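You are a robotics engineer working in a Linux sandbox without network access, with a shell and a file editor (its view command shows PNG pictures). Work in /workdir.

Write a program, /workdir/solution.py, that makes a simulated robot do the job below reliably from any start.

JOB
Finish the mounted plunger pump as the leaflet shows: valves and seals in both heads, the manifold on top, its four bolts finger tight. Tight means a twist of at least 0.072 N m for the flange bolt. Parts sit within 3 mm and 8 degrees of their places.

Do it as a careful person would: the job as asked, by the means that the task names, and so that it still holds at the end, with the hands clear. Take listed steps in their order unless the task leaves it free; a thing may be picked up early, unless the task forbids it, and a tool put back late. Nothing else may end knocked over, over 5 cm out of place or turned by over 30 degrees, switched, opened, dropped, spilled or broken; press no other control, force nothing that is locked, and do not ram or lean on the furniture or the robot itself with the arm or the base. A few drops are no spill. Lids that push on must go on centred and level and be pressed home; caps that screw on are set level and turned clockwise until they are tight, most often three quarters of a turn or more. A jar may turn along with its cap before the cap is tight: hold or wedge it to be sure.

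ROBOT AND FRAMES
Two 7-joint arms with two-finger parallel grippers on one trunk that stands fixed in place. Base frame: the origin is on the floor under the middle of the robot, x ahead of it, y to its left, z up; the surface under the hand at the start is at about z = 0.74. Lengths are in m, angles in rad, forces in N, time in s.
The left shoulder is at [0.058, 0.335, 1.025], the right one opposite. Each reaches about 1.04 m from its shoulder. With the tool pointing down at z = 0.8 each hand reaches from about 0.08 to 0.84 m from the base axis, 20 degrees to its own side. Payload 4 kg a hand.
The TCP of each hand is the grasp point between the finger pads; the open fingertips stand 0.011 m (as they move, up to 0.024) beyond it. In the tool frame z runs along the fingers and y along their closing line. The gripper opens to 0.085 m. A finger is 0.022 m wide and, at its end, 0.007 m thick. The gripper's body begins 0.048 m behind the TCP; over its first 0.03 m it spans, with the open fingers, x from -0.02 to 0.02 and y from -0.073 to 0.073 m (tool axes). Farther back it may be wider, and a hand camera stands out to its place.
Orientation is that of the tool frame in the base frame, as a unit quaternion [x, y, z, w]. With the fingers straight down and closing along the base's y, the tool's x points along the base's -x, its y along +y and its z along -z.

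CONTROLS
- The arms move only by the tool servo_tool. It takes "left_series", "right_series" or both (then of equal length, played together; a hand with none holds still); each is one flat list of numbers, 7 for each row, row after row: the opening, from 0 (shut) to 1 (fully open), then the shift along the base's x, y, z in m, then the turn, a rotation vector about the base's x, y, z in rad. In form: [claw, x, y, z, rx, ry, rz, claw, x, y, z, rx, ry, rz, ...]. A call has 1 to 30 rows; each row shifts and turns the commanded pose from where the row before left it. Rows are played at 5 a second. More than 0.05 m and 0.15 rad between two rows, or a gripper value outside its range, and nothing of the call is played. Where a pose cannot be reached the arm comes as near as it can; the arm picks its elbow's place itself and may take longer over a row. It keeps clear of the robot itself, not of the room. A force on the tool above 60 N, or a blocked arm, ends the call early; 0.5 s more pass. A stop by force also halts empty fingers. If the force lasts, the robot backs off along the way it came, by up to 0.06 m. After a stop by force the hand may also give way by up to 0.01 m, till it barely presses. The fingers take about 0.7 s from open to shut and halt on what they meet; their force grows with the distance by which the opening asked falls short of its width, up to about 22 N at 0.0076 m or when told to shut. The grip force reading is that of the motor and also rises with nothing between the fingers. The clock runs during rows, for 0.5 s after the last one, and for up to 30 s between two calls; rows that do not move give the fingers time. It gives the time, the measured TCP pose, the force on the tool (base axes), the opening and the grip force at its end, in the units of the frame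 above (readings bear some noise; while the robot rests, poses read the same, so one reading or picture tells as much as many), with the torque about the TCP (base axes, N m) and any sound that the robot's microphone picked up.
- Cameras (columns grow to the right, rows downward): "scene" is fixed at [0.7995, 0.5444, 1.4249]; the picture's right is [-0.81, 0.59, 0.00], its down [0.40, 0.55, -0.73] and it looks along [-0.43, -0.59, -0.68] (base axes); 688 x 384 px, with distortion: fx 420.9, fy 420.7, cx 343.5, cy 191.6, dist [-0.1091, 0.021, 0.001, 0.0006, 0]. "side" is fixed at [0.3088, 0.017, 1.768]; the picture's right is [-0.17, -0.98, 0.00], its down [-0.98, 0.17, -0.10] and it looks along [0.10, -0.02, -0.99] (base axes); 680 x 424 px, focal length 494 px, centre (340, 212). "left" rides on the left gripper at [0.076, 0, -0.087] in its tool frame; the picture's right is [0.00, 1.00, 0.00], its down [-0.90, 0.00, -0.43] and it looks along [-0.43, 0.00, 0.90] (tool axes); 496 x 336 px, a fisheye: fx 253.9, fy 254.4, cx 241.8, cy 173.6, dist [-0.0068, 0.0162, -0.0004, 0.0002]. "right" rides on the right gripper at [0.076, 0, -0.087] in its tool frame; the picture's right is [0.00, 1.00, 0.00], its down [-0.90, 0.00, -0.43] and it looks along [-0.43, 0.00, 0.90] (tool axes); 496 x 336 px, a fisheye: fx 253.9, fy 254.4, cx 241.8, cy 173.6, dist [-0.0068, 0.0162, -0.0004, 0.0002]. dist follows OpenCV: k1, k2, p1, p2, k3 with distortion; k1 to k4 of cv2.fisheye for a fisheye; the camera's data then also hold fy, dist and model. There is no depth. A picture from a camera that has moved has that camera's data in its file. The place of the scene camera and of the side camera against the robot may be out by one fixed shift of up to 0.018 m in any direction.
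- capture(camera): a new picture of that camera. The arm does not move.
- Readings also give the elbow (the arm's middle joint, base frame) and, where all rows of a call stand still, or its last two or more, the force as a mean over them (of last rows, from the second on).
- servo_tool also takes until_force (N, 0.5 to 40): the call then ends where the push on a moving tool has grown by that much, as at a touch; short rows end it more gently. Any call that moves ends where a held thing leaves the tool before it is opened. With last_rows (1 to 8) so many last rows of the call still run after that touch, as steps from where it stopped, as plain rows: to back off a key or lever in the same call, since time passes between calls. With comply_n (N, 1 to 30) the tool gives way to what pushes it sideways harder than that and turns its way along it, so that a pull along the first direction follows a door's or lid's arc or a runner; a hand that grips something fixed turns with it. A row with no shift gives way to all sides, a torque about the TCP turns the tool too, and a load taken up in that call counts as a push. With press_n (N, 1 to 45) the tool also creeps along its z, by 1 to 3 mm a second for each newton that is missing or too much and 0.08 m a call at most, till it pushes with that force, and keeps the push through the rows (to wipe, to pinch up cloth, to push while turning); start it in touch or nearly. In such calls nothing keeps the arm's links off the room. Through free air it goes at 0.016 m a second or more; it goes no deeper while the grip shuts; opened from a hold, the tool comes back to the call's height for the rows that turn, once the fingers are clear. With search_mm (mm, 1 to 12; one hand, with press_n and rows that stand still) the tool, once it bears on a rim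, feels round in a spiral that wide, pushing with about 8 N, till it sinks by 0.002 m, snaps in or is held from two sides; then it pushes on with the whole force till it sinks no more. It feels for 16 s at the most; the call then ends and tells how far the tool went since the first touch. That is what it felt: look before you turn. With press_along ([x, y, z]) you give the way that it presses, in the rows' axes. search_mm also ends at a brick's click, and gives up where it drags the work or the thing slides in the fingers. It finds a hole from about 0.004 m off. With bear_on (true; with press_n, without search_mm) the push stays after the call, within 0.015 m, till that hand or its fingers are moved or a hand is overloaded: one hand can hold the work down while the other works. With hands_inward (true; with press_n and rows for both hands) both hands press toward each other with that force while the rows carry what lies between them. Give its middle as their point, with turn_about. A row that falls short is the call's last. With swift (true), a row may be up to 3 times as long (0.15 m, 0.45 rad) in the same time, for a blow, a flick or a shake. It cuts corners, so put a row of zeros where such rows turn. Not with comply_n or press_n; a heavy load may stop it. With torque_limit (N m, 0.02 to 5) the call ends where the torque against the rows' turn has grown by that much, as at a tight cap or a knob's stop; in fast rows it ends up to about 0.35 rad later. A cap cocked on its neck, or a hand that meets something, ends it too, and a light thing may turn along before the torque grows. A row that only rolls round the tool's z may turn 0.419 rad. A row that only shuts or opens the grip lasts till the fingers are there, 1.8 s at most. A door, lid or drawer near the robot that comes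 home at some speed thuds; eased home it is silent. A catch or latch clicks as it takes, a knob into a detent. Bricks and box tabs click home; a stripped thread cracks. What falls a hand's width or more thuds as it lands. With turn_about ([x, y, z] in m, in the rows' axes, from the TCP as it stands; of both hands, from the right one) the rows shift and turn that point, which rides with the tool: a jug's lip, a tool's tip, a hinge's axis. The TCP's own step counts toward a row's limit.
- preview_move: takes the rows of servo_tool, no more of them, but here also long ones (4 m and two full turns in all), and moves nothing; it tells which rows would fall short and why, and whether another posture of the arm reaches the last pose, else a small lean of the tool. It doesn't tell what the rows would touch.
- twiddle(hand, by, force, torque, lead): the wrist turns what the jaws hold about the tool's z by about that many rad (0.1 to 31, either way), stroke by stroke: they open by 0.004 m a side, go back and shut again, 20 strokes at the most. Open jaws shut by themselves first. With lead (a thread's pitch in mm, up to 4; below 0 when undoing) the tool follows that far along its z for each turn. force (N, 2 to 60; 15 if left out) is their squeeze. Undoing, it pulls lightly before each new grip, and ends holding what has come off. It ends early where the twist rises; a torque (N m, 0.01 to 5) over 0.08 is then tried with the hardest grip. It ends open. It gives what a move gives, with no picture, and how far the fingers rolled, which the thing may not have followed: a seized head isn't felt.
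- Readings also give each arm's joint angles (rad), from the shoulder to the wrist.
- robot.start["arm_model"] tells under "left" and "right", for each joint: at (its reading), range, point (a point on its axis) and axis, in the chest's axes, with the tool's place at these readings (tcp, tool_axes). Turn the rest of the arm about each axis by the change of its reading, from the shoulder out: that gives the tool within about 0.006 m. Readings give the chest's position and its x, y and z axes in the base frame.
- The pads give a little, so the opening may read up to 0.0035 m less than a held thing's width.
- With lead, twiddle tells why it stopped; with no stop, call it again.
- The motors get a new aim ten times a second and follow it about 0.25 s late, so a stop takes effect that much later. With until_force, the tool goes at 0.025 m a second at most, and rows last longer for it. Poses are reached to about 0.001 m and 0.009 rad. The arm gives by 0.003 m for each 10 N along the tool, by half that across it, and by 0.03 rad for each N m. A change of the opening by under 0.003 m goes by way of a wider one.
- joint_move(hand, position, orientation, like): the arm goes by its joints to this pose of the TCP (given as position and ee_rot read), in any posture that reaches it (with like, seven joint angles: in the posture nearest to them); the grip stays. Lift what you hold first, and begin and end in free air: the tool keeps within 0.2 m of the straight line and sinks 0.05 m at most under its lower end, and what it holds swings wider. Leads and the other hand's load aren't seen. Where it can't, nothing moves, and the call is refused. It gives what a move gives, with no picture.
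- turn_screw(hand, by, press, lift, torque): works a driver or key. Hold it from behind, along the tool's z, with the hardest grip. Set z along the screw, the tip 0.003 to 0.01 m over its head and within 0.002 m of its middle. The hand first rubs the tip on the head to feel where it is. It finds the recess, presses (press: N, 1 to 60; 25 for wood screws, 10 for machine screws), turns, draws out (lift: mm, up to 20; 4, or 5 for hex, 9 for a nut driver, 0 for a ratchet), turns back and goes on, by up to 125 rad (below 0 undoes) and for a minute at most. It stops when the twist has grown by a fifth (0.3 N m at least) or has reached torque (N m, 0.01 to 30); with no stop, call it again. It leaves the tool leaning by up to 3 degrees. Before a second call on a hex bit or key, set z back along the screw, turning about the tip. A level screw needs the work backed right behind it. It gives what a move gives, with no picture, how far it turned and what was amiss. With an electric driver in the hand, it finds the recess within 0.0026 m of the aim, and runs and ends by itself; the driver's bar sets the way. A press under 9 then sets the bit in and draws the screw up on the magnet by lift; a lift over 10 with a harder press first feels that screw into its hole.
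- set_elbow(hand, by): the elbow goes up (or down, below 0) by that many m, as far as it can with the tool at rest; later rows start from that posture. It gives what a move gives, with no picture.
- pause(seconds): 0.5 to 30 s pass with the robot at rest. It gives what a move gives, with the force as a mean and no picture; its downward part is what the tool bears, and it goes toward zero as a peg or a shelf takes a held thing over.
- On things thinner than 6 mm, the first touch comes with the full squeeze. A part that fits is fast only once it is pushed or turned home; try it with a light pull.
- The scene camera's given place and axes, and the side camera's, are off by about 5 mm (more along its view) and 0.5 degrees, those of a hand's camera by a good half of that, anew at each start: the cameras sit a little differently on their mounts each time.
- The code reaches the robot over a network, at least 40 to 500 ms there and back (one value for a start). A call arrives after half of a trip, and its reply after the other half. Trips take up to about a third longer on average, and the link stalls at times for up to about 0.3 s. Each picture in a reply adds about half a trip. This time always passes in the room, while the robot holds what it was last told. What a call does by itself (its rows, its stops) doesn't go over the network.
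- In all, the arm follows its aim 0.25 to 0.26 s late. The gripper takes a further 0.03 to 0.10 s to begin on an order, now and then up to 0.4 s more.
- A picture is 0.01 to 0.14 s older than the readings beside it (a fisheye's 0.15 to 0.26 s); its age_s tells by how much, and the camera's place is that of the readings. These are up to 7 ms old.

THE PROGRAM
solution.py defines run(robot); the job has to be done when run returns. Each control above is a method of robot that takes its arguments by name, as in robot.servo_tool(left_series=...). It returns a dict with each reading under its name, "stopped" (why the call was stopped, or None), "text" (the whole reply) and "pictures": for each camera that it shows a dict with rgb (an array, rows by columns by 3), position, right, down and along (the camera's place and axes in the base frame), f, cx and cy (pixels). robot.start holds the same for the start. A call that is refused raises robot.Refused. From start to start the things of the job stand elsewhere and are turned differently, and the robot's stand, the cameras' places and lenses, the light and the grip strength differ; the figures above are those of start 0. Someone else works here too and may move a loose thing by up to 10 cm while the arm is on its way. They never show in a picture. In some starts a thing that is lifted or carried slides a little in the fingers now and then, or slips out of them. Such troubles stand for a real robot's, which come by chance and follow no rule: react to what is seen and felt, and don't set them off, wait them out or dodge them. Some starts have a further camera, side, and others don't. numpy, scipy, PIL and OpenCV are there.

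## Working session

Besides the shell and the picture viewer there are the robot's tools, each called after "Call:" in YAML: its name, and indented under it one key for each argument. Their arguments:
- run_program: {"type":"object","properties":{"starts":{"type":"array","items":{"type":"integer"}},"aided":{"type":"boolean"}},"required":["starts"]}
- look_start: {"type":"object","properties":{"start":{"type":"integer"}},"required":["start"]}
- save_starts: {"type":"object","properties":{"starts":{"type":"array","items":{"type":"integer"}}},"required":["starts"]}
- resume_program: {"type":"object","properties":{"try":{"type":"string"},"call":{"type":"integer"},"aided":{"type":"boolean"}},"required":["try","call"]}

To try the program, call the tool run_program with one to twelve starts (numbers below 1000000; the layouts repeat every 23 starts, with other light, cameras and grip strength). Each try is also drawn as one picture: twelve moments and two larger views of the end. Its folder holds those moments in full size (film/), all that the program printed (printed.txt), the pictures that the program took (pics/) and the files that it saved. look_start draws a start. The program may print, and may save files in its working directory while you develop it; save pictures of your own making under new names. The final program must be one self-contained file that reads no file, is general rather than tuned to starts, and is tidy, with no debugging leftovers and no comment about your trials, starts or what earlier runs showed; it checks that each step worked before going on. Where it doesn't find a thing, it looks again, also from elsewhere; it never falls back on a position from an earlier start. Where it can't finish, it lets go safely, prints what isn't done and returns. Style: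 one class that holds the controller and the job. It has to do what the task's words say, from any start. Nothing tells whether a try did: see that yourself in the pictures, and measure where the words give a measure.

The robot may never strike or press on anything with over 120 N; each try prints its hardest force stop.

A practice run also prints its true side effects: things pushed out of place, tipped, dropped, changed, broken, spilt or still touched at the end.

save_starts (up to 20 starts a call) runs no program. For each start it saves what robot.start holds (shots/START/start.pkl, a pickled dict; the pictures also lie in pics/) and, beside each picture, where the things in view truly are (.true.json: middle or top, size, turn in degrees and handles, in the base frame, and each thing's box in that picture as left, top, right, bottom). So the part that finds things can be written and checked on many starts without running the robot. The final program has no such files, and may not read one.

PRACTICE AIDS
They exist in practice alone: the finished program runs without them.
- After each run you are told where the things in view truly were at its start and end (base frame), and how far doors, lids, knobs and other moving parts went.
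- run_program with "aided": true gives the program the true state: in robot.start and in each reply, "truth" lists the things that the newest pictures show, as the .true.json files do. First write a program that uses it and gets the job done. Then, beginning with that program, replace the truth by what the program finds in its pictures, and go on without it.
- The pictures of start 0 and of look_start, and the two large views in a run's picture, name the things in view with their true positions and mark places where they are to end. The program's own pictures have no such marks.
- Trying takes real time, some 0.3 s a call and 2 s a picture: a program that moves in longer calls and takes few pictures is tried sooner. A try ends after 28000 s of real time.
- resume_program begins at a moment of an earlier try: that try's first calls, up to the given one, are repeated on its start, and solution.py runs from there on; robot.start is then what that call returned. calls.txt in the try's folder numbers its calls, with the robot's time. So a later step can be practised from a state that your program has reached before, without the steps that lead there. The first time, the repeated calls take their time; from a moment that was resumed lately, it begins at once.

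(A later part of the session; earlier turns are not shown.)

```bash
cd /workdir && cat geo.py
```

```text
# ---------------------------------------------------------------- shapes and clearance

def box(x0, x1, y0, y1):
    return np.array([(x0, y0), (x1, y0), (x1, y1), (x0, y1)], float)


def disc(radius, x=0.0, y=0.0):
    return arc(radius, 20, (x, y))[:, :2]


def solid(outline, top, underside=-1.0):
    """An upright prism on a convex outline; its heights count from the pose of the thing that it belongs to."""
    return Record(outline=outline, top=top, underside=underside)


def pump_solids():
    oval = cv2.convexHull(MANIFOLD_OUTLINE[:, :2].astype(np.float32))[:, 0]
    half = [(box(-0.063, 0.048, 0, 0.092), -0.073), (box(-0.037, 0.048, 0, 0.042), 0.005),
            (box(0.013, 0.048, 0, 0.050), 0.005), (box(-0.116, -0.076, 0, 0.030), 0.005),
            (box(-0.116, -0.076, 0, 0.038), -0.012), (box(-0.126, -0.116, 0, 0.045), 0.016),
            (box(-0.017, 0.017, 0, 0.088), -0.007), (box(-0.024, 0.024, 0, 0.088), -0.014),
            (box(0, 0.036, 0, 0.100), -0.05), (box(-0.016, 0.016, 0, 0.140), -0.015, -0.054),
            (box(-0.050, 0, 0.080, 0.106), -0.015, -0.045), (box(-0.028, 0.028, 0.134, 0.154), -0.014, -0.054),
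            (oval + (0, HEAD_OFFSET), 0.0, -0.012)]
    gearbox = np.array([(-0.076, -0.040), (-0.076, 0.032), (-0.068, 0.048), (-0.037, 0.048),
                        (-0.037, -0.063), (-0.050, -0.063)])
    hose = [solid(disc(0.008, x, np.interp(x, [-0.090, -0.070, -0.045, -0.020], [-0.088, -0.104, -0.116, -0.120])),
                  -0.039, -0.056) for x in np.linspace(-0.090, -0.020, 12)]
    return ([solid(outline * (1, side), *heights) for outline, *heights in half for side in (1, -1)] + hose
            + [solid(gearbox, 0.008), solid(disc(0.013, 0.023), 0.012), solid(disc(0.0115, *HOSE_END), -0.027, -0.055)])


def manifold_solids():
    oval = cv2.convexHull(MANIFOLD_OUTLINE[:, :2].astype(np.float32))[:, 0]
    return [solid(oval + (0, HEAD_OFFSET), 0.0), solid(oval - (0, HEAD_OFFSET), 0.0),
            solid(box(-0.008, 0.008, KNOB, 0.159), 0.0), solid(disc(0.017, 0, KNOB), 0.024)]


SOLIDS = {kind: [solid(disc(part.radius), 0.0, -part.height - 0.001)]
          for kind, part in {**PARTS, **INVERTED, **ASKEW}.items()}
SOLIDS.update({kind: [solid(box(-NECK, PARTS[upright(kind)].height - NECK, -part.width / 2, part.width / 2), 0.0)]
               for kind, part in FALLEN.items()})
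SOLIDS.update(
    edges=[solid(box(*bounds), 0.0005) for bounds in ((-1, -0.294, -1, 1), (-1, 1, 0.59, 1.5), (-1, 1, -1.5, -0.59))],
    pump=pump_solids(), manifold=manifold_solids(), block=[solid(box(-0.046, 0.046, -0.046, 0.046), 0.0)],
    dish=[solid(disc(0.004, *point), 0.0) for point in arc(0.081, 120)[:, :2]] + [solid(disc(0.081), -0.009)],
    leaflet=[solid(box(x - 0.003, 0.196 - x, -0.215, 0.215), 2.75 * (x + 0.004)) for x in np.arange(0, 0.096, 0.004)],
    trunk=[solid(box(-0.2, 0.16, -0.45, 0.45), 1.0)])
MAP_CORNER, MAP_STEP, MAP_SIZE = np.array([0.05, -0.9]), 0.001, (1050, 1800)
MARGINS = {0: 8.0, 2: 3.0, 4: 1.0, 7: 0.3, 11: 0.0}  # sideways room in mm, and the cost of having no more


def painted(background, patches):
    """A map of the table on which each patch, an outline with a value, covers those before it."""
    values = np.full(MAP_SIZE, background, np.float32)
    for outline, value in patches:
        corners = np.rint(16 * (outline - MAP_CORNER)[:, ::-1] / MAP_STEP).astype(np.int32)
        cv2.fillConvexPoly(values, corners, float(value), shift=4)
    return values


def height_maps(things):
    """For each margin, the height of whatever stands within that margin of a point of the table.

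    The maps for routes and their stops also keep above any place that a loose part could have been moved to.
    The maps "under" tell up to which height there is room beneath what hangs over.
    """
    prisms = [solid(turned(part.outline, thing.pose[3]) + thing.pose[:2], thing.pose[2] + part.top,
                    thing.pose[2] + part.underside) for thing in things for part in SOLIDS[thing.kind]]
    heights = painted(TABLE, [(part.outline, part.top) for part in sorted(prisms, key=lambda part: part.top)])
    under = painted(2.0, [(part.outline, part.underside) for part in sorted(prisms, key=lambda part: -part.underside)])
    maps = {("under", margin): cv2.erode(under, cv2.getStructuringElement(cv2.MORPH_ELLIPSE, (2 * margin + 1,) * 2))
            for margin in (0, 2, 7)}
    for margin in range(max(MARGINS) + 1):
        if margin in MARGINS:
            maps[margin] = heights
        heights = cv2.dilate(heights, cv2.getStructuringElement((cv2.MORPH_RECT, cv2.MORPH_CROSS)[margin % 2], (3, 3)))
    return {**maps, "route": np.maximum(maps[7], LOOSE_TOP), "stop": np.maximum(maps[11], LOOSE_TOP)}


def map_index(points):
    index = np.clip(np.rint((points[..., :2] - MAP_CORNER) / MAP_STEP).astype(int), 0, np.subtract(MAP_SIZE, 1))
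    return index[..., 0], index[..., 1]


def height_at(heights, points):
    return heights[map_index(points)]


def floor_at(maps, margin, points):
    """The height of what a small part would rest on within the margin of each point; it may lie under an overhang."""
    return np.where(height_at(maps["under", margin], points) > TABLE + 0.02, TABLE, height_at(maps[margin], points))


def leeway(maps, points, margin):
    """How far all points stay above or beneath whatever stands within the margin; below 0 one of them does not."""
    height = points[..., 2]
    beneath = np.where(height > TABLE, height_at(maps["under", margin], points) - height, -1)
    return np.maximum(beneath, height - height_at(maps[margin], points)).min()


@lru_cache
def side_points(kind, levels):
    """Points on the sides of an upright thing, in its own frame, at so many levels from its foot to its top."""
    rims = [(rim_points(part.outline, 0.008), height) for part in SOLIDS[kind]
            for height in np.linspace(-SIZES[kind].height, part.top, levels)]
    return np.vstack([np.c_[rim, np.full(len(rim), height)] for rim, height in rims])


def surface_points(thing):
    """Points on the sides of a thing where it stands, lifted just off the table."""
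    return turned(side_points(thing.kind, 4), thing.pose[3]) + thing.pose[:3] + (0, 0, 0.0005)


def gap_between(thing, other):
    """About how far apart two things are."""
    return np.linalg.norm(surface_points(thing)[:, None] - surface_points(other), axis=-1).min()


def hidden(maps, margin, eyes, point):
    """Whether something stands within the margin of the line from each eye to the point."""
    toward = eyes - point
    toward = toward / toward[..., 2:]
    line = point[..., None, :] + np.arange(0.004, 0.11, 0.006)[:, None] * toward[..., None, :]
    index = map_index(line)
    return ((maps[margin][index] > line[..., 2]) & (maps["under", margin][index] < line[..., 2])).any(-1)


# ---------------------------------------------------------------- the arms
# A hand's pose is (x, y, z, yaw, tilt): the point between the fingertips, the turn about the vertical (not wrapped),
# and the lean about the closing line. At yaw 0 and tilt 0 the fingers point down and the camera is nearest the robot.

def tool_axes(pose):
    cy, sy, ct, st = np.cos(pose[..., 3]), np.sin(pose[..., 3]), np.cos(pose[..., 4]), np.sin(pose[..., 4])
    return np.stack([np.stack([-ct * cy, -ct * sy, -st], -1), np.stack([-sy, cy, 0 * cy], -1),
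                     np.stack([st * cy, st * sy, -ct], -1)], -1)


def raised(pose, by):
    return pose + np.multiply.outer(by, (0, 0, 1, 0, 0))


def wrist_offset(hand, poses):
    return poses[..., :3] - (TIP + 0.3095) * tool_axes(poses)[..., 2] - SHOULDER[hand]


def reach_slack(hand, poses):
    """How far (m) each pose lies within the arm's reach and away from the other, parked arm; below 0 it does not."""
    fingers, wrist = tool_axes(poses)[..., 2], wrist_offset(hand, poses)
    level, span = np.hypot(wrist[..., 0], wrist[..., 1]), np.linalg.norm(wrist, axis=-1)
    bearing = np.arctan2(wrist[..., 1], wrist[..., 0])
    roll = SIDE[hand] * (poses[..., 3] - bearing)
    pitch = np.arctan2(wrist[..., 2], level) - np.arccos(np.clip((span ** 2 - 0.0782) / (0.6288 * span), -1, 1))
    forearm = np.stack([np.cos(pitch) * np.cos(bearing), np.cos(pitch) * np.sin(bearing), np.sin(pitch)], -1)
    bend = np.arccos((forearm * fingers).sum(-1))
    across = np.minimum(SIDE[hand] * poses[..., 1], SIDE[hand] * (wrist[..., 1] + SHOULDER[hand][1]))
    return np.min([0.712 - span, span - 0.255, level - 0.2, across + 0.27,
                   0.1 * (roll - 0.05), 0.1 * (5.55 - roll), 0.1 * (1.98 - bend)], 0)


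def nearer_hand(point):
    return "left" if point[1] > 0 else "right"


def yaw_choices(hand, first, degrees):
    """Yaws so many degrees apart over all that the wrist may roll through."""
    yaws = wrapped(first) + np.radians(np.arange(-720, 721, degrees))
    return yaws[(SIDE[hand] * yaws > -1.4) & (SIDE[hand] * yaws < 6.4)]


def rim_points(corners, spacing):
    """Points along the edges of a polygon."""
    return np.vstack([np.linspace(a, b, int(np.linalg.norm(b - a) / spacing) + 2)[1:]
                      for a, b in zip(corners, np.roll(corners, 1, 0))])


def slab_points(profile, x0, x1, spacing):
    """Points on the rim of a slab that has the profile (y, z) from x0 to x1."""
    rim = rim_points(np.array(profile, float), spacing)
    return np.vstack([np.c_[np.full(len(rim), x), rim] for x in np.linspace(x0, x1, int((x1 - x0) / spacing) + 2)])


@lru_cache
def gripper_points(opening):
    """Points on the gripper, its camera and the wrist, in tool axes from the point between the fingertips."""
    h = opening / 2
    finger = np.vstack([
        slab_points([(h, 0), (h + 0.0075, 0), (h + 0.008, -0.016), (h + 0.015, -0.022), (h + 0.022, -0.04),
                     (h, -0.04)], -0.011, 0.011, 0.007),
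        slab_points([(h + 0.001, -0.039), (h + 0.014, -0.039), (0.022, -0.1), (0.007, -0.1)], -0.0198, 0.0198, 0.012),
        slab_points([(h + 0.014, -0.042), (h + 0.027, -0.045), (h + 0.031, -0.051), (0.065, -0.09), (0.065, -0.105),
                     (0.03, -0.105)], -0.014, 0.014, 0.01)])
    wrist = [np.c_[disc(radius), np.full(20, z)] for z, radius in
             [(-0.102, 0.0375), (-0.13, 0.0375), *((z, 0.05) for z in np.arange(-0.16, -0.34, -0.03))]]
    return np.vstack([finger, finger * (1, -1, 1), *wrist,
                      slab_points(box(-0.03, 0.03, -0.102, -0.072), -0.02, 0.02, 0.015),
                      slab_points(box(-0.022, 0.022, -0.159, -0.094), 0.04, 0.115, 0.02)])


def finger_tips(opening):
    points = gripper_points(opening)
    return points[points[:, 2] > -0.01]


def body_points(poses, body):
    return body @ tool_axes(poses).swapaxes(-1, -2) + poses[:, None, :3]


def headroom(heights, poses, body):
    """For each pose, the least height of the body's points over what stands below them."""
    points = body_points(np.atleast_2d(poses), body)
    return (points[..., 2] - height_at(heights, points)).min(1)


def lift_needed(maps, poses, body):
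    """How far each pose has to rise before the hand may travel sideways."""
    return np.maximum(0.012 - headroom(maps["stop"], poses, body), 0)


def pose_costs(hand, poses, body, load, maps):
    """Cost of working at each pose and leaving it upward with the load: tight spots and full stretch cost more."""
    costs = np.full(len(poses), np.inf)
    ok = np.flatnonzero(reach_slack(hand, poses) > 0)
    ok = ok[headroom(maps[0], poses[ok], body[::9]) > 0.0004]
    for margin, cost in MARGINS.items():
        ok = ok[headroom(maps[margin], poses[ok], body) > 0.0004]
        costs[ok] = cost
    ok = np.flatnonzero(costs < np.inf)
    above = raised(poses[ok], lift_needed(maps, poses[ok], np.vstack([body, load])))
    slack = np.minimum(reach_slack(hand, poses[ok]), reach_slack(hand, above))
    costs[ok] += np.where(slack > 0, np.maximum(0.02 - slack, 0) * 50, np.inf)
    return costs


def between(stops, step, turn):
    """Poses along straight lines through the stops, no further apart than step and turn."""
    legs = []
    for start, end in zip(stops[:-1], stops[1:]):
        count = int(max(np.linalg.norm((end - start)[:3]) / step, np.linalg.norm((end - start)[3:]) / turn)) + 1
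        legs.append(np.linspace(start, end, count + 1)[1:])
    return legs


def find_route(hand, start, goal, body, maps):
    """The shortest of a few ways from start to goal that stays in reach and clear of everything, or None."""
    def up_to(pose, height):
        steps = raised(pose, np.linspace(0, max(height - pose[2], 0), 12))
        return steps[max(np.cumprod(reach_slack(hand, steps) > 0.002).sum() - 1, 0)]

    middle = (start[:2] + goal[:2]) / 2
    home = np.array([0.42, 0.2 * SIDE[hand]])
    spots = [point + share * (home - point) for point in (start[:2], middle, goal[:2]) for share in (0, 0.3, 0.6, 1)]
    routes = [[start, goal]]
    for height in TABLE + np.array([0.06, 0.10, 0.13, 0.16, 0.19, 0.23, 0.29]):
        first, last = up_to(start, height), up_to(goal, height)
        routes.append([start, first, last, goal])
        routes += [[start, first, np.r_[spot, height, start[3:]], np.r_[spot, height, goal[3:]], last, goal]
                   for spot in spots]
    routes.sort(key=lambda stops: np.linalg.norm(np.diff(stops, axis=0)[:, :3], axis=1).sum() + 0.02 * len(stops))
    allowance = min(reach_slack(hand, start), 0) - 0.001
    for stops in routes:
        path = np.vstack(between(stops, 0.012, 0.08))
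        if (reach_slack(hand, path).min() > allowance and headroom(maps["route"], path[::4], body).min() > 0.006
                and headroom(maps["route"], path, body).min() > 0.006):
            return [stop for stop, before in zip(stops[1:], stops) if np.abs(stop - before).max() > 1e-6]
    return None


def look_poses(hand, point, maps, body, near, eyes, farther):
    """Free poses from which the hand's camera sees the point, best first.

    Good ones are close, steep, little turned from the pose near, and well apart from the eyes that saw it before.
    """
    yaw, tilt, back, aside, distance = (values.ravel() for values in np.meshgrid(
        yaw_choices(hand, near[3], 20), (-0.25, 0, 0.25, 0.5),
        (-0.05, 0.15, 0.35), (-0.6, -0.3, 0, 0.3, 0.6), farther + np.array([0.15, 0.18, 0.21, 0.25, 0.3, 0.36])))
    poses = np.c_[np.zeros((len(yaw), 3)), yaw, tilt]
    axes = tool_axes(poses)
    ray = np.einsum("nij,nj->ni", axes, np.c_[-np.sin(back) * np.cos(aside), np.sin(aside), np.cos(back) * np.cos(aside)])
    eye = point - distance[:, None] * ray
    poses[:, :3] = eye - axes @ CAMERA
    costs = 10 * distance + 8 * (1 + ray[:, 2]) + 0.4 * np.abs(yaw - near[3]) + np.abs(tilt - near[4]) + 0.5 * aside ** 2
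    for other in eyes:
        costs += 8 * np.maximum(0.5 - np.arccos(np.clip(ray @ (point - other) / np.linalg.norm(point - other), -1, 1)), 0)
    ok = np.flatnonzero((reach_slack(hand, poses) > 0.005) & (ray[:, 2] < -0.6))
    costs[ok] += 5 * hidden(maps, 0, eye[ok], point) + 2 * hidden(maps, 7, eye[ok], point + (0, 0, 0.002))
    ok = ok[np.argsort(costs[ok])]
    for begin in range(0, len(ok), 60):
        batch = poses[ok[begin:begin + 60]]
        yield from batch[lift_needed(maps, batch, body) == 0]


# ---------------------------------------------------------------- grips
# A grip tells how a hand holds an upright thing: the hand's tilt, its turn against the thing, the offset of the
# fingertips from the thing's middle along the hand's heading, their depth below its top, the thing's width between
# them, and the opening to come with.

def grip_poses(top, grip, yaws):
    yaws = np.atleast_1d(yaws)
    return np.c_[top[0] + grip.offset * np.cos(yaws), top[1] + grip.offset * np.sin(yaws),
                 np.full(len(yaws), top[2] - grip.depth), yaws, np.full(len(yaws), grip.tilt)]


def load_points(kind, grip):
    """Points on the underside of a held thing, in tool axes from the point between the fingertips."""
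    pose = grip_poses(np.zeros(3), grip, grip.turn)[0]
    return (side_points(kind, 1) - pose[:3]) @ tool_axes(pose)


def grips(width, hands, degrees, gaps, holds):
    """Grips for each hand, tilt either way, gap beside the thing and hold (turn, offset, depth, cost), best first."""
    tilts = np.radians(sorted({side * angle for angle in degrees for side in (1, -1)}))
    return sorted((Record(hand=hand, tilt=tilt, turn=turn, offset=offset, depth=depth, width=width,
                          opening=width + 2 * gap, cost=cost + 5 * abs(tilt) + 150 * (0.007 - gap))
                   for hand, tilt, gap, (turn, offset, depth, cost) in product(hands, tilts, gaps, holds)),
                  key=lambda grip: grip.cost)


def tube_holds(spots, weight):
    """Holds across the manifold's tube at these distances from its point of balance."""
    return [(side * np.pi / 2, side * (MANIFOLD.balance + spot), MANIFOLD.depth, weight * abs(spot))
            for side in (1, -1) for spot in spots]


def fallen_holds(kind, turns, offsets, lifts=(0.003, 0.0055, 0.0085, 0.0105)):
    """Holds on a fallen part, with the fingertips at these lifts over the table."""
    return [(turn, offset, SIZES[kind].height - lift, 100 * lift + 200 * abs(offset))
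            for turn, offset, lift in product(turns, offsets, lifts)]


def span(kind):
    """How wide a thing may be between the jaws when they come from any side."""
    return SPAN if kind in FALLEN or kind in ASKEW else SIZES[kind].width


def carrying_grips(kind, hands):
    """Grips for carrying a thing as it rests, best first. A fallen valve may be taken from any side."""
    size = SIZES[kind]
    if kind == "manifold":
        return grips(size.width, hands, (0, 8, 15, 22), (0.007, 0.004), tube_holds((0, 0.012, -0.008), 60))
    if kind in FALLEN:
        choices = grips(size.width, hands, (0, 15, 30), (0.007, 0.004), fallen_holds(kind, (0, np.pi), (0,)))
        for turn in np.radians(np.arange(0, 180, 30)) if upright(kind) in VALVES else []:
            width = size.width * abs(np.cos(turn)) + PARTS[upright(kind)].height * np.sin(turn)
            holds = fallen_holds(kind, (turn, turn + np.pi), (0.004, -0.004, 0.008, -0.008), (0.003, 0.006, 0.009))
            choices += grips(width, hands, (0, 20, 40), (0.003,), holds)
        return sorted(choices, key=lambda grip: grip.cost)
    holds = [(np.pi / 2, offset, depth, 200 * abs(offset) + 300 * (size.depth - depth))
             for offset in (0, 0.005, -0.005) for depth in (size.depth, 0.004 if kind == "seal" else 0.006)]
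    return grips(span(kind), hands, (0, 8, 15, 22, 30, 38, 45), (0.007, 0.004), holds)


def tipping_grips(kind, hands):
    """Slanting grips that tip a part a quarter turn toward upright when the hand leans over the other way.

    The hand leans less toward its camera's side, where the camera would meet the table.
    """
    holds = (fallen_holds(kind, (0, np.pi), (0,), (0.0085, 0.0105)) if kind in FALLEN
             else [(0.0, 0.0, SIZES[kind].depth, 0.0)])
    slanting = grips(SIZES[kind].width, hands, (45,), (0.007, 0.004), holds)
    for grip in slanting:
        grip.tilt -= np.radians(7)
    return [grip for grip in slanting if kind in INVERTED or grip.tilt * np.cos(grip.turn) > 0]


def tipped(kind, grip):
    """What a tipping grip is to the part once that is tipped."""
    size, side = SIZES[kind], np.sign(grip.tilt)
    if kind in INVERTED:
        return Record(hand=grip.hand, tilt=grip.tilt - side * np.pi / 2, turn=np.arccos(side), width=grip.width,
                      offset=side * (size.height - grip.depth - NECK), depth=size.radius + side * grip.offset)
    return Record(hand=grip.hand, tilt=grip.tilt - side * size.rise, turn=np.pi / 2, width=grip.width,
                  offset=side * (size.height / 2 - grip.depth), depth=NECK + side * grip.offset)


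def sliding_grips(kind, hands):
    size = SIZES[kind]
    if kind == "manifold":
        spots = (0, 0.025, -0.02, 0.05, -0.045, 0.075, 0.1)
        return grips(size.width, hands, (0, 15, 30), (0.007,), tube_holds(spots, 20))
    holds = [(0.0, offset, size.height - 0.0108, 0.0) for offset in (0.0025, -0.0025) if upright(kind) in VALVES]
    return [grip for grip in grips(span(kind), hands, (45, 55, 60), (0.005, 0.002), holds) if grip.offset * grip.tilt < 0]


def pick_poses(thing, grip, maps):
    """Poses at which the grip can be taken, and their costs."""
    square = thing.pose[3] + grip.turn
    poses = grip_poses(thing.pose, grip, yaw_choices(grip.hand, square, SIZES[thing.kind].step))
    costs = pose_costs(grip.hand, poses, gripper_points(grip.opening), load_points(thing.kind, grip), maps)
    costs[headroom(maps[0], poses, finger_tips(grip.width + 0.002)) < 0] = np.inf
    if thing.kind == "bolt":
        costs += 4 * np.abs(wrapped(poses[:, 3] - square, np.pi / 3))
    if thing.kind == "manifold" and thing.pose[2] < LOOSE_TOP:
        sides = surface_points(thing)
        costs += min((cost for margin, cost in MARGINS.items()
                      if margin and height_at(maps[margin], sides).max() < KERB + 0.001), default=np.inf)
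    return poses, costs


def seat_poses(seat, grip, maps):
    """Poses at which the held thing is in its seat, or as deep as the fingertips allow, and their costs."""
    yaws = yaw_choices(grip.hand, seat.pose[3] + grip.turn, max(SIZES[seat.kind].step, 10))
    poses = grip_poses(seat.pose, grip, yaws)
    poses[:, 2] = np.maximum(poses[:, 2], seat.floor + 0.001 + 0.011 * abs(np.sin(grip.tilt)))
    return poses, pose_costs(grip.hand, poses, gripper_points(grip.width + 0.006), load_points(seat.kind, grip), maps)


def effort(start, poses):
    """Cost of the way from start to each of the poses."""
    return 0.1 * np.abs(poses[:, 3] - start[3]) + np.linalg.norm(poses[:, :3] - start[:3], axis=1)


def plan_carry(thing, seat, maps, hands):
    """The cheapest grip with which one of the hands takes the thing to the seat, with the pose to take it at."""
    best = Record(cost=np.inf, thing=thing, seat=seat)
    tipping = seat.kind != thing.kind
    if tipping and seat.kind != TIPPED.get(thing.kind):
        return best
    for grip in (tipping_grips if tipping else carrying_grips)(thing.kind, hands):
        if grip.cost >= best.cost:
            break
        picks, costs = pick_poses(thing, grip, maps)
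        if costs.min() == np.inf:
            continue
        seats, seat_costs = seat_poses(seat, tipped(thing.kind, grip) if tipping else grip, maps)
        costs += grip.cost + effort(hands[grip.hand], picks)
        costs += (seat_costs + 0.1 * np.abs(seats[:, 3] - picks[:, 3:4])).min(1)
        if costs.min() < best.cost:
            pose = picks[costs.argmin()]
            best = Record(cost=costs.min(), thing=thing, seat=seat, grip=grip, entry=pose, pose=pose)
    return best


def taking_cost(thing, maps):
    """The cost of taking a thing with the plainest grips."""
    return min(pick_poses(thing, grip, maps)[1].min() for grip in carrying_grips(thing.kind, SIDE)[:4])


def tipping_cost(part, maps):
    """The cost of standing a fallen part up where it lies."""
    def cost(grip):
        taking = pick_poses(part, grip, maps)[1].min()
        return taking if taking == np.inf else taking + seat_poses(seat, tipped(part.kind, grip), maps)[1].min()

    kind = upright(part.kind)
    seat = Record(kind=kind, pose=np.r_[part.pose[:2], TABLE + PARTS[kind].rest, 0], floor=TABLE)
    return min(map(cost, tipping_grips(part.kind, SIDE)[:8]))


def place_cost(thing, place, maps):
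    """The cost of leaving a thing at a place and of taking it on from there."""
    if place.kind not in FALLEN:
        return taking_cost(place, maps)
    laying = tipping_grips(thing.kind, SIDE) if thing.kind in INVERTED else []
    return tipping_cost(place, maps) + min((seat_poses(place, tipped(thing.kind, grip), maps)[1].min()
                                            for grip in laying), default=0)


def free_places(thing, kind, maps, avoid):
    """A few seats on bare table nearby, away from the points to avoid, where a thing can wait as that kind."""
    bare = np.uint8(maps[0] < TABLE + 0.001)
    bare[map_index(np.reshape(avoid, (-1, 3)))] = 0
    room = MAP_STEP * cv2.distanceTransform(bare, cv2.DIST_L2, 3)
    spots = grid((*thing.pose[:2], TABLE + SIZES[kind].rest), 0.36, 0.03).reshape(-1, 3)
    places = []
    for yaw in np.radians(np.arange(0, 360, 15 if kind == "manifold" else 45 if kind in FALLEN else 360)):
        gaps = height_at(room, spots[:, None] + turned(side_points(kind, 1), yaw)).min(1)
        costs = 5 * np.linalg.norm(spots[:, :2] - thing.pose[:2], axis=1) - 40 * np.minimum(gaps, 0.08) + 3 * spots[:, 0]
        places += [Record(kind=kind, pose=np.r_[spot, yaw], floor=TABLE, cost=cost)
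                   for spot, cost in zip(spots[gaps > 0.015], costs[gaps > 0.015])]
    best = []
    for place in sorted(places, key=lambda place: place.cost)[:120]:
        if len(best) == 8 and place.cost >= best[-1].cost:
            break
        place.cost += place_cost(thing, place, maps)
        best = sorted([*best, place], key=lambda place: place.cost)[:8]
    return best


def free_shifts(thing, maps):
    """Ways to slide a thing over the table to where it is easily gripped: cost, direction and shift, best first."""
    shifts, sides = [], surface_points(thing)
    for length, direction in product((0.025, 0.04, 0.06, 0.08), np.radians(np.arange(0, 360, 5))):
        shift = turned([length, 0, 0], direction)
        if leeway(maps, sides + np.arange(0.004, length + 0.004, 0.004)[:, None, None] * shift / length, 2) > 0:
            moved = Record(kind=thing.kind, pose=thing.pose + np.r_[shift, 0])
            shifts.append((taking_cost(moved, maps) + 20 * length, direction, shift))
    return sorted(shifts, key=lambda shift: shift[0])


def plan_slide(thing, maps, hands):
    """The cheapest way to slide a thing out of a tight spot.

    The hand comes down on the manifold and draws it aside; it reaches for a valve along the table and draws it back.
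    """
    best, choices = Record(cost=np.inf, thing=thing), sliding_grips(thing.kind, hands)
    across = thing.kind == "manifold"
    for later, direction, shift in free_shifts(thing, maps) if choices else []:
        for grip in choices:
            if later + grip.cost >= best.cost:
                break
            yaws = yaw_choices(grip.hand, *((thing.pose[3] + grip.turn, 360) if across else (direction, 180)))
            poses, body = grip_poses(thing.pose, grip, yaws), gripper_points(grip.opening)
            poses = poses[reach_slack(grip.hand, poses) > 0]
            poses = poses[np.array([leeway(maps, points, 0) > 0 for points in body_points(poses, body)], bool)]
            if not len(poses):
                continue
            ends = poses + np.r_[shift, 0, 0]
            entries = poses if across else ends
            costs = np.maximum(*(pose_costs(grip.hand, at, body, body[:0], maps) for at in (entries, ends)))
            costs += later + grip.cost + effort(hands[grip.hand], poses)
            for cost, entry, pose, end in zip(costs, entries, poses, ends):
                if cost < best.cost:
                    snug, wide = (leeway(maps, body_points(np.linspace(pose, end, 30), body), margin) for margin in (0, 2))
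                    cost += 1000 * max(0.003 - snug, 0) + 2 * (wide < 0) if snug > 0 else np.inf
                if cost < best.cost:
                    best = Record(cost=cost, thing=thing, grip=grip, entry=entry, pose=pose, shift=shift)
    return best


def low_points(plan):
    """Where the hand comes down among the loose things on its way to a planned grip."""
    points = body_points(np.linspace(plan.entry, plan.pose, 5), gripper_points(plan.grip.opening))
    return points[points[..., 2] < LOOSE_TOP + 0.01]


def plan_touch(point, opening, maps, hands):
    """The hand and the upright pose in which its fingertips rest on a point."""
    best = Record(cost=np.inf)
    for hand, start in hands.items():
        poses = grip_poses(point, Record(offset=0.0, depth=-0.001, tilt=0.0), yaw_choices(hand, start[3], 10))
        body = gripper_points(opening)
        costs = pose_costs(hand, poses, body, body[:0], maps) + effort(start, poses)
        if costs.min() < best.cost:
            best = Record(cost=costs.min(), hand=hand, pose=raised(poses[costs.argmin()], -0.001))
    return best


def plan_strokes(bolt, maps):
    """The hand, the pose to begin each stroke at, and the stroke (whole flats, clockwise) for turning a bolt."""
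    best = Record(cost=np.inf)
    for hand in SIDE:
        square = bolt.pose[3] + np.pi / 2
        yaws = yaw_choices(hand, square, 10)
        poses = grip_poses(bolt.pose, Record(offset=0.0, depth=0.0065, tilt=0.0), yaws)
        costs = pose_costs(hand, poses, gripper_points(PARTS["bolt"].width + 0.009), np.zeros((0, 3)), maps)
        for first, flats in product(np.flatnonzero(np.abs(wrapped(yaws - square, np.pi / 3)) < 0.01), (3, 2, 1)):
            if first >= 6 * flats:
                cost = costs[first - 6 * flats:first + 1].max() + 3 / flats + abs(bolt.pose[1] - SHOULDER[hand][1])
                cost += 0.02 * abs(yaws[first])
                if cost < best.cost:
                    best = Record(cost=cost, hand=hand, pose=poses[first], stroke=flats * np.pi / 3)
    return best


def is_seated(pose, seat):
    """Whether a part at that pose lies well within what its seat allows."""
    swing = HEAD_OFFSET * abs(wrapped(pose[3] - seat.pose[3])) if seat.kind == "manifold" else 0
    return np.linalg.norm((pose - seat.pose)[:2]) + swing < 0.0028 and abs(pose[2] - seat.pose[2]) < 0.0018
```

```bash
cd /workdir && sed -n 268,362p job.py
```

```text
        large, seen = [], []
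        for kind, outline, top, yaws in (("block", BLOCK_OUTLINE, BLOCK_TOP, np.radians(np.arange(-45, 45, 3))),
                                         ("dish", arc(0.083, 120), TABLE + 0.013, [0.0])):
            pose, score = find_outline(views, outline, (*centre, top), half, yaws)
            print('#', kind, pose.round(4), round(score, 2))
            if score > 0.3:
                large.append(Record(kind=kind, pose=pose))
        if self.wanted("manifold"):
            pose, score = find_flange_pair(views, MANIFOLD_OUTLINE, (*centre, TABLE + MANIFOLD.rest), half)
            print('#manifold', pose.round(4), round(score, 2))
            if score > 0.22:
                large.append(Record(kind="manifold", pose=right_way_round(views, pose, (0, KNOB, 0.024), 0.0158)))
        maps = height_maps(self.fixed + self.fitted + large)
        self.doubtful = list(PARTS)
        for tried in (slice(1), slice(1, None)):
            for kind in self.doubtful:
                for posture, top in postures(kind, TABLE + 0.001)[tried]:
                    seen += find_parts(views, posture, top, centre, half, maps)
            self.loose = large + choose_parts(seen, {kind: self.wanted(kind) for kind in PARTS})
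            print('#parts', *[f'{p.kind} {p.pose[:2].round(3)} {p.score:.2f}' for p in self.loose[len(large):]])
            self.doubtful = [kind for kind in PARTS
                             if sum(part.score > 0.5 for part in self.spare(kind)) < self.wanted(kind)]
        if self.wanted("manifold") and not self.spare("manifold"):
            self.doubtful.append("manifold")
        return not self.doubtful

    def survey(self):
        """Find everything on the table, looking from more places as long as something is missing."""
        views = self.overview(INNER_STATIONS)
        if not self.measured:
            views += self.measure_pump(views)
        if self.read_table(views):
            return
        views += self.overview(OUTER_STATIONS)
        if self.read_table(views):
            return
        for side in (-1, 1):
            for x, y in ((0.07, 0.08), (0, 0.18), (-0.06, 0.12), (-0.13, 0.07)):
                spot = self.on_pump(x, side * y, -0.07)
                views.append(self.look(nearer_hand(spot), spot, farther=0.08))
        self.read_table(views)

    def locate(self, hand, thing, yaw=None):
        """Look at a thing from near, from more places if need be, and correct its pose and posture."""
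        maps, views = self.maps(thing), []
        for last in (False, False, True):
            if thing.kind == "manifold":
                for end in flange_middles(thing.pose):
                    views.append(self.look(hand, end, yaw, views[-2:-1], farther=0.03))
                found = locate_manifold(self.mounted(views), thing.pose, 0.0003)
            else:
                for _ in range(1 if views else 2):
                    views.append(self.look(hand, thing.pose, yaw, views, maps=maps))
                found = (locate_block(self.mounted(views), thing.pose) if thing.kind == "block"
                         else locate_part(self.mounted(views), thing, maps))
            print('#located', thing.kind, None if found is None else (found.pose.round(4), ((found.pose - thing.pose)[:3] * 1000).round(1), found.kind))
            if found and (last or found.kind not in ASKEW):
                thing.kind, thing.pose = found.kind, found.pose
                return
        raise RuntimeError(f"the {NAMES[thing.kind]} is not where it was")

    # ---- handling

    def plan(self, things, seats):
        """The cheapest way to take one of the things to one of the seats."""
        plans = []
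        for thing in things:
            maps = self.maps(thing)
            plans += [plan_carry(thing, seat, maps, self.hands()) for seat in seats]
        return min(plans, key=lambda plan: plan.cost)

    def prepared(self, thing, planner):
        """What the planner makes of a thing once the hand that is to take it has looked at it from near."""
        plan = planner()
        if plan.cost < np.inf:
            self.locate(plan.grip.hand, thing, plan.pose[3])
        else:
            self.locate(nearer_hand(thing.pose), thing)
        return planner()

    def pick(self, plan):
        """Take the planned grip, and note where on the thing the fingers came to lie."""
        thing = plan.thing
        if plan.cost == np.inf:
            raise RuntimeError(f"the {NAMES[thing.kind]} cannot be reached")
        grip = plan.grip
        print('#plan', thing.kind.replace(' ', '_'), round(plan.cost, 2), plan.pose.round(3), *[v if isinstance(v, str) else f'{k[0]}{float(v):.3f}' for k, v in vars(grip).items()])
        self.hover(grip.hand, grip.opening, plan.entry)
        if not is_still_there(*self.mounted([self.capture(grip.hand)]), thing, self.maps(thing)):
            raise RuntimeError(f"the {NAMES[thing.kind]} has been moved")
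        sideways = not np.allclose(plan.entry, plan.pose)
        arrived = self.feel(plan.entry, 4) < 0.004 and (not sideways or self.feel(plan.pose, 10) < 0.003)
        if arrived:
            self.set_opening(0.0)
        print('#at pick', ((self.pose(grip.hand) - plan.pose) * 1000).round(1), self.width())
```

```bash
cd /workdir && cat parts.py; cat hook.py; cat drop2.py; cat ed.py; cat ov2.sh
```

```text
# ---------------------------------------------------------------- the small parts

PART_OUTLINES = {"blue": arc(0.0072, 40), "white": arc(0.0082, 40), "bolt": polygon(6, 0.0065),
                 "seal": np.vstack([arc(0.0124, 40), arc(0.0083, 20)])}
PART_OUTLINES.update({kind: np.vstack([PART_OUTLINES[upright(kind)], arc(0.0028, 20)]) for kind in INVERTED})


def likeness(kind, tone):
    """How much each tone looks like the top of a part of that kind, from 0 to 1."""
    red, green, blue = np.moveaxis(tone, -1, 0)
    if kind == "blue":
        return ramp(blue - red, 0.8, 1.2)
    if kind == "brass":
        return ramp(green - blue, 0.1, 0.35) * ramp(red - green, 0.2, 0.08)
    if kind == "seal":
        return ramp(-red, 0.1, 0.4) * ramp(blue - red, 1.1, 0.8)
    grey = ramp(blue - red, 0.05, 0.25) * ramp(blue - red, 1.1, 0.8) * ramp(red - green, 0.1, -0.05)
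    return grey * ramp(green, 0.1, 0.45) if kind == "white" else grey


def evidence(views, colours, plane, maps):
    """The edges on a plane, and how much its points look like each of the colours, as means over the views."""
    edges, likes, weights = 0.0, 0.0, 0.3
    for view in views:
        field, weight = edge_field(view, plane)
        weight = weight * in_sight(view, plane, maps)
        tone = tones(view, plane_pixels(view, plane))
        edges, weights = edges + weight * field, weights + weight
        likes = likes + weight * np.array([likeness(colour, tone) for colour in colours])
    return edges / weights, likes / weights


def mean_over(values, shape):
    """The mean of the values under a shape laid at each point."""
    return cv2.filter2D(values, -1, shape / shape.sum())


def part_scores(views, kind, plane, maps):
    """For each point of a plane, how well edges and colours fit the top of a standing part of that kind there."""
    step = plane[1, 0, 0] - plane[0, 0, 0]
    edges, (like,) = evidence(views, ["brass" if kind in INVERTED else kind], plane, maps)
    radius = SIZES[kind].radius
    distance = np.linalg.norm(grid((0, 0, 0), 0.02, step), axis=-1)
    inside = (distance < radius - 0.001) & (distance > (0.009 if kind == "seal" else 0))
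    around = (distance > radius + 0.003) & (distance < radius + 0.007)
    contrast = mean_over(like, inside) - 0.7 * mean_over(like, around)
    outline = arc(0.007, 40) if kind == "bolt" else PART_OUTLINES[kind]
    return np.sqrt(np.maximum(match(edges, outline, step), 0) * np.maximum(contrast, 0))


def fallen_scores(views, kind, plane, maps, yaws):
    """For each point of a plane, how well edges and colours fit a part on its side there, and at which yaw best."""
    step = plane[1, 0, 0] - plane[0, 0, 0]
    colours, lengths, radii = zip(*FALLEN[kind].pieces)
    edges, likes = evidence(views, colours, plane, maps)
    ends = np.cumsum([-NECK, *lengths])
    outline = np.vstack([[(x, side * radius, 0, 1) for side in (1, -1) for x in np.arange(start + 0.001, end, 0.001)]
                         + [(x, y, 1, 0) for y in np.arange(0.001 - radius, radius, 0.001)]
                         for x, start, end, radius in zip(ends[::2], ends, ends[1:], radii)])
    best_scores, best_yaws = np.zeros((2, *plane.shape[:2]))
    for yaw in yaws:
        x, y, _ = np.moveaxis(turned(grid((0, 0, 0), ends[-1] + 0.008, step), -yaw), -1, 0)
        gaps = [np.max([start - x, x - end, np.abs(y) - radius], 0) for start, end, radius in zip(ends, ends[1:], radii)]
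        around = (np.minimum(*gaps) > 0.002) & (np.minimum(*gaps) < 0.006)
        terms = [match(edges, spun(outline, yaw), step)]
        for like, gap, beyond in zip(likes, gaps, (x < ends[0], x > ends[2])):
            beside = np.max([mean_over(like, around & side & (gap < 0.006)) for side in (y > 0, y < 0, beyond)], 0)
            terms.append(mean_over(like, gap < -0.001) - beside)
        scores = np.cbrt(np.maximum(terms, 0).prod(0))
        best_yaws[scores > best_scores] = yaw
        best_scores = np.maximum(best_scores, scores)
    return best_scores, best_yaws


def in_sight(view, plane, maps):
    """Which points of a plane nothing hides from the view."""
    free = ~hidden(maps, 0, view.eye, plane[::4, ::4])
    return np.repeat(np.repeat(free, 4, 0), 4, 1)[:plane.shape[0], :plane.shape[1]]


def postures(kind, floor):
    """How a small part rests over a floor, first as laid out, then after a fall: what it counts as, and its top."""
    if kind == "seal":
        return [(kind, TABLE + PARTS[kind].rest), (kind, floor + PARTS[kind].height)]
    return [(posture, floor + SIZES[posture].rest) for posture in (kind, *TIPPED) if upright(posture) == kind]


def scan(views, kind, centre, half, step, maps):
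    """Poses of a small part on a grid about centre, each with its best yaw, and their scores."""
    plane = grid(centre, half, step)
    if kind not in FALLEN:
        return np.dstack([plane, 0 * plane[..., 0]]), part_scores(views, kind, plane, maps)
    yaws = np.radians(np.arange(0, 360, 15 if step > 0.001 else 5))
    scores, yaws = fallen_scores(views, kind, plane - (0, 0, FALLEN[kind].height / 2), maps, yaws)
    return np.dstack([plane, yaws]), scores


def find_parts(views, kind, top, centre, half, maps):
    """All that looks like a small part with its top at that height: on the table, in the dish or in the block."""
    poses, scores = scan(views, kind, (*centre, top), half, 0.0012, maps)
    floors = floor_at(maps, 7 if kind == "fallen bolt" else 0, poses)
    scores *= (floors < KERB) | ((kind == "bolt") & (np.abs(floors - BLOCK_TOP) < 0.001))
    scores *= 1.3 if kind in ("fallen blue", "fallen white") else 1
    window = 61 if kind == "fallen bolt" else 9
    tops = (scores > (0.35 if upright(kind) in VALVES else 0.45)) & (scores == cv2.dilate(scores, np.ones((window, window))))
    return [Record(kind=kind, pose=pose, score=score) for pose, score in zip(poses[tops], scores[tops])]


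def choose_parts(seen, wanted):
    """Of the parts seen, the best ones that lie apart, up to the number wanted of each kind."""
    apart = []
    for part in sorted(seen, key=lambda part: -part.score):
        if all(np.linalg.norm((part.pose - other.pose)[:2]) > 0.014 for other in apart):
            apart.append(part)
    return [part for kind in PARTS for part in [part for part in apart if upright(part.kind) == kind][:wanted[kind]]]


def best_near(views, kind, centre, within, step, maps):
    """The best pose of a small part within that distance of centre, with its kind and score."""
    poses, scores = scan(views, kind, centre, within + (0.04 if kind in FALLEN else 0.02), step, maps)
    scores *= np.linalg.norm(poses[..., :3] - centre, axis=-1) <= within
    return Record(kind=kind, pose=poses[np.unravel_index(scores.argmax(), scores.shape)], score=scores.max())


def locate_part(views, part, maps):
    """A small part near where it is thought to be, or None: with its posture and exact pose, or else as askew."""
    on_pump, floor = part.pose[2] > LOOSE_TOP, min(floor_at(maps, 0, part.pose), KERB)
    trials = [(upright(part.kind), part.pose[2])] if on_pump else postures(upright(part.kind), floor)
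    best = max((best_near(views, kind, np.r_[part.pose[:2], top], 0.032 if kind == "fallen bolt" else 0.013,
                          0.001 if kind in FALLEN else 0.0006, maps) for kind, top in trials),
               key=lambda trial: trial.score)
    askew = f"askew {upright(part.kind)}"
    if best.score < 0.4:
        return Record(kind=askew, pose=part.pose) if on_pump else None
    if best.kind in FALLEN:
        return best
    outline = PART_OUTLINES[best.kind]
    if best.kind == "bolt":
        best.pose[3] = find_outline(views, outline, best.pose, 0.012, np.radians(np.arange(0, 60, 5)), 0.0004)[0][3]

    def scene(pose):
        return [(view, *placed(outline, pose)) for view in views]

    rise = 0.003 if best.kind == "seal" else 0.001
    pose, found = fit_edges(scene, best.pose, [0.002, 0.002, rise, 0.1], (3, 3, 2, 1.5))
    if sum(share.mean() > 0.4 for share in found) > 1:
        return Record(kind=best.kind, pose=pose)
    return Record(kind=askew, pose=part.pose if on_pump else np.r_[best.pose[:2], floor + ASKEW[askew].rest, 0])


def is_still_there(view, thing, maps):
    """Whether the view shows an upright thing where it was, as far as it can show it."""
    def shows(points):
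        return is_clear(view, project(view, points)[None]).all() and not hidden(maps, 7, view.eye, points.mean(0))

    def is_flange_at(end):
        pose, score = find_outline([view], MANIFOLD_OUTLINE, end, 0.045, thing.pose[3:], 0.001)
        return score > 0.2 and np.linalg.norm(pose[:3] - end) < 0.004

    if thing.kind == "manifold":
        ends = [end for end in flange_middles(thing.pose) if shows(placed(MANIFOLD_OUTLINE, np.r_[end, thing.pose[3]])[0])]
        return not ends or any(map(is_flange_at, ends))
    return (thing.kind not in PARTS or not shows(thing.pose[None, :3])
            or best_near([view], thing.kind, thing.pose[:3], 0.003, 0.0008, maps).score > 0.25)


def share_like(view, kind, top):
    """How much of the middle of a part's top, if it stood there, has the colour of that kind."""
    return likeness(kind, tones(view, project(view, grid(top, 0.003, 0.0005)))).mean()


def locate_block(views, guess):
    """The bolt block with its exact pose near guess, or None."""
    def scene(pose):
        return [(view, *placed(BLOCK_OUTLINE, pose)) for view in views]

    pose, found = fit_edges(scene, guess, [0.003, 0.003, 1e-4, 0.05], (5, 3, 2, 1.5))
    return Record(kind="block", pose=pose) if max(share.mean() for share in found) > 0.5 else None


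# ---------------------------------------------------------------- the pump's and the manifold's ends

def right_way_round(views, pose, mark, radius):
    """The pose, turned half round if need be so that a round mark lies at that place of its frame."""
    def score(trial):
        plane = grid(trial[:3] + turned(mark, trial[3]), 0.024, 0.001)
        return match(mean_edge_field(views, plane), arc(radius, 60), 0.001)[20:29, 20:29].max()

    return max((pose, pose + (0, 0, 0, np.pi)), key=score)


def locate_manifold(views, guess, rise):
    """The level manifold with its exact pose near guess, whose height may be off by rise, or None."""
    outline = both_ends(MANIFOLD_OUTLINE)

    def scene(pose):
        return [(view, *placed(outline, pose)) for view in views]

    pose, found = fit_edges(scene, guess, [0.004, 0.004, rise, 0.03], (6, 4, 3, 2, 1.5))
    shares = np.reshape(found, (len(views), 2, -1)).mean(2)
    return Record(kind="manifold", pose=pose) if shares.max(0).min() > 0.45 else None


# ---- development harness (not part of the final program)
import pickle as _pk, time as _tm, traceback as _tb, builtins as _bi
_OUT=[]
def print(*a):
    _OUT.append(f'[{_Spy.now:7.1f}] '+' '.join(str(x) for x in a)); open('out.txt','w').write('\n'.join(_OUT)+'\n')
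class _Spy:
    now=0
    def __init__(s,r):
        s._r=r;s.start={k:v for k,v in r.start.items() if k!='truth'};s.Refused=r.Refused;s.truth0=r.start.get('truth');s.truth=s.truth0
        s.log=[dict(n=0,name='start',args={},reply=s._slim(r.start))]
    def _slim(s,r):
        d={k:v for k,v in r.items() if k!='pictures'}
        d['pictures']={c:{k:v for k,v in p.items() if k!='rgb'} for c,p in (r.get('pictures') or {}).items()}
        d['text']='\n'.join(l for l in r.get('text','').split('\n') if not l.startswith(('left_','right_','chest','time_s','truth')))
        return d
    def __getattr__(s,name):
        f=getattr(s._r,name)
        def g(**k):
            import inspect
            who='<'.join(x.function for x in inspect.stack(0)[1:7] if x.function not in('_call','call','run','<lambda>','<listcomp>'))
            try: r=f(**k)
            except Exception as e:
                s.log.append(dict(n=len(s.log),name=name,args=k,reply=None,who=who,err=str(e)));raise
            s.log.append(dict(n=len(s.log),name=name,args=k,reply=s._slim(r),who=who));_Spy.now=r.get('time_s',_Spy.now)
            s.truth=r.get('truth',s.truth)
            if len(s.log)%40==0: s.save()
            return {k:v for k,v in r.items() if k!='truth'}
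        return g
    def save(s): _pk.dump(s.log,open('log.pkl','wb'))
_run=run
def run(robot):
    spy=_Spy(robot)
    try: _run(spy)
    except Exception: print(_tb.format_exc())
    finally:
        spy.save();_bi.print(_OUT[-1][-300:] if _OUT else '')

_lower=PumpJob.lower
def _dropping(self,seat):
    if not hasattr(self,'rng'):
        self.rng=np.random.default_rng(int(abs(self.state['left_position'][0])*1e5));self.dropped=set()
    if self.pump.pose[0]<.66 and seat.floor==FLANGE and seat.kind in DROP and len(self.fitted) not in self.dropped and len(self.fitted) in WHICH:
        self.dropped.add(len(self.fitted))
        grip,maps=self.held.grip,self.maps()
        poses,costs=seat_poses(seat,grip,maps);goal=poses[np.argmin(np.minimum(costs,20)+effort(self.pose(grip.hand),poses)+100*(reach_slack(grip.hand,poses)<0))]
        stops=self.route(grip.hand,self.above(grip.hand,goal,maps),maps)
        path=np.vstack(between([self.pose(grip.hand),*np.repeat(stops,3,axis=0)],.04,.135))[:30]
        k=self.rng.integers(3,max(len(path)-2,4));rows=self.rows(grip.hand,path[:k+4]);rows[k:,0]=(SIZES[seat.kind].width+.004)/STROKE
        self.call("servo_tool",**{grip.hand+"_series":rows.ravel().tolist()});self.opening[grip.hand]=.034;self.still(5)
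        print('#drop',seat.kind,k,len(path),(self.pose(grip.hand)-np.r_[self.pump.pose[:2],TABLE,0,0]).round(3))
        raise RuntimeError('injected drop')
    return _lower(self,seat)
PumpJob.lower=_dropping
_persist=PumpJob.persist
def _few(self,step,*a):
    global ATTEMPTS
    n=len(self.fitted)
    if n>max(WHICH): raise RuntimeError('end of test')
    for _ in range(3):
        try:
            if self.unsure:
                self.put_down();self.untwist();self.survey();self.unsure=False
            return step(*a)
        except RuntimeError as trouble:
            print(f"Trouble: {trouble}.");self.unsure=True
    raise RuntimeError('too many')
PumpJob.persist=_few
def sub(s,a,b):
    assert s.count(a)==1,(s.count(a),a)
    return s.replace(a,b)
def cut(s,a,b,new):
    i=s.index(a);j=s.index(b,i) if b else len(s)
    return s[:i]+new+s[j:]
class F:
    def __init__(s,n): s.n=n
    def __enter__(s): s.s=open(s.n).read();return s
    def sub(s,a,b): s.s=sub(s.s,a,b)
    def cut(s,a,b,new): s.s=cut(s.s,a,b,new)
    def __exit__(s,t,*a):
        if t is None: open(s.n,'w').write(s.s)
# compact story of a run
grep -E "Trouble|Trying|#drop|#plan|#located|#room|#slid|Traceback|Error|finished" runs/$1/out.txt | sed -E -e 's/array|[()]//g; s/ +/ /g; s/suction valve|delivery valve//; s/^\[ *([0-9]+)\.[0-9]\]/\1/' -e "s/#located (.*) \[([^]]*)\], \[[^]]*\], '(.*)'/L \3 \2/; s/#plan ([a-z_]*) ([0-9.]*) .*(left|right) (t[^ ]*).*/P \1 \2 \3 \4/; s/(0\.[0-9]{3})[0-9]/\1/g; s/Trouble: injected drop.//" | awk 'NF>1' | awk '{k=$2 $3 $4; if(!($2=="L" && k==p)) printf "%s; ", $0; p=k} END{print ""}' | cut -c1-${2:-3000}
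```

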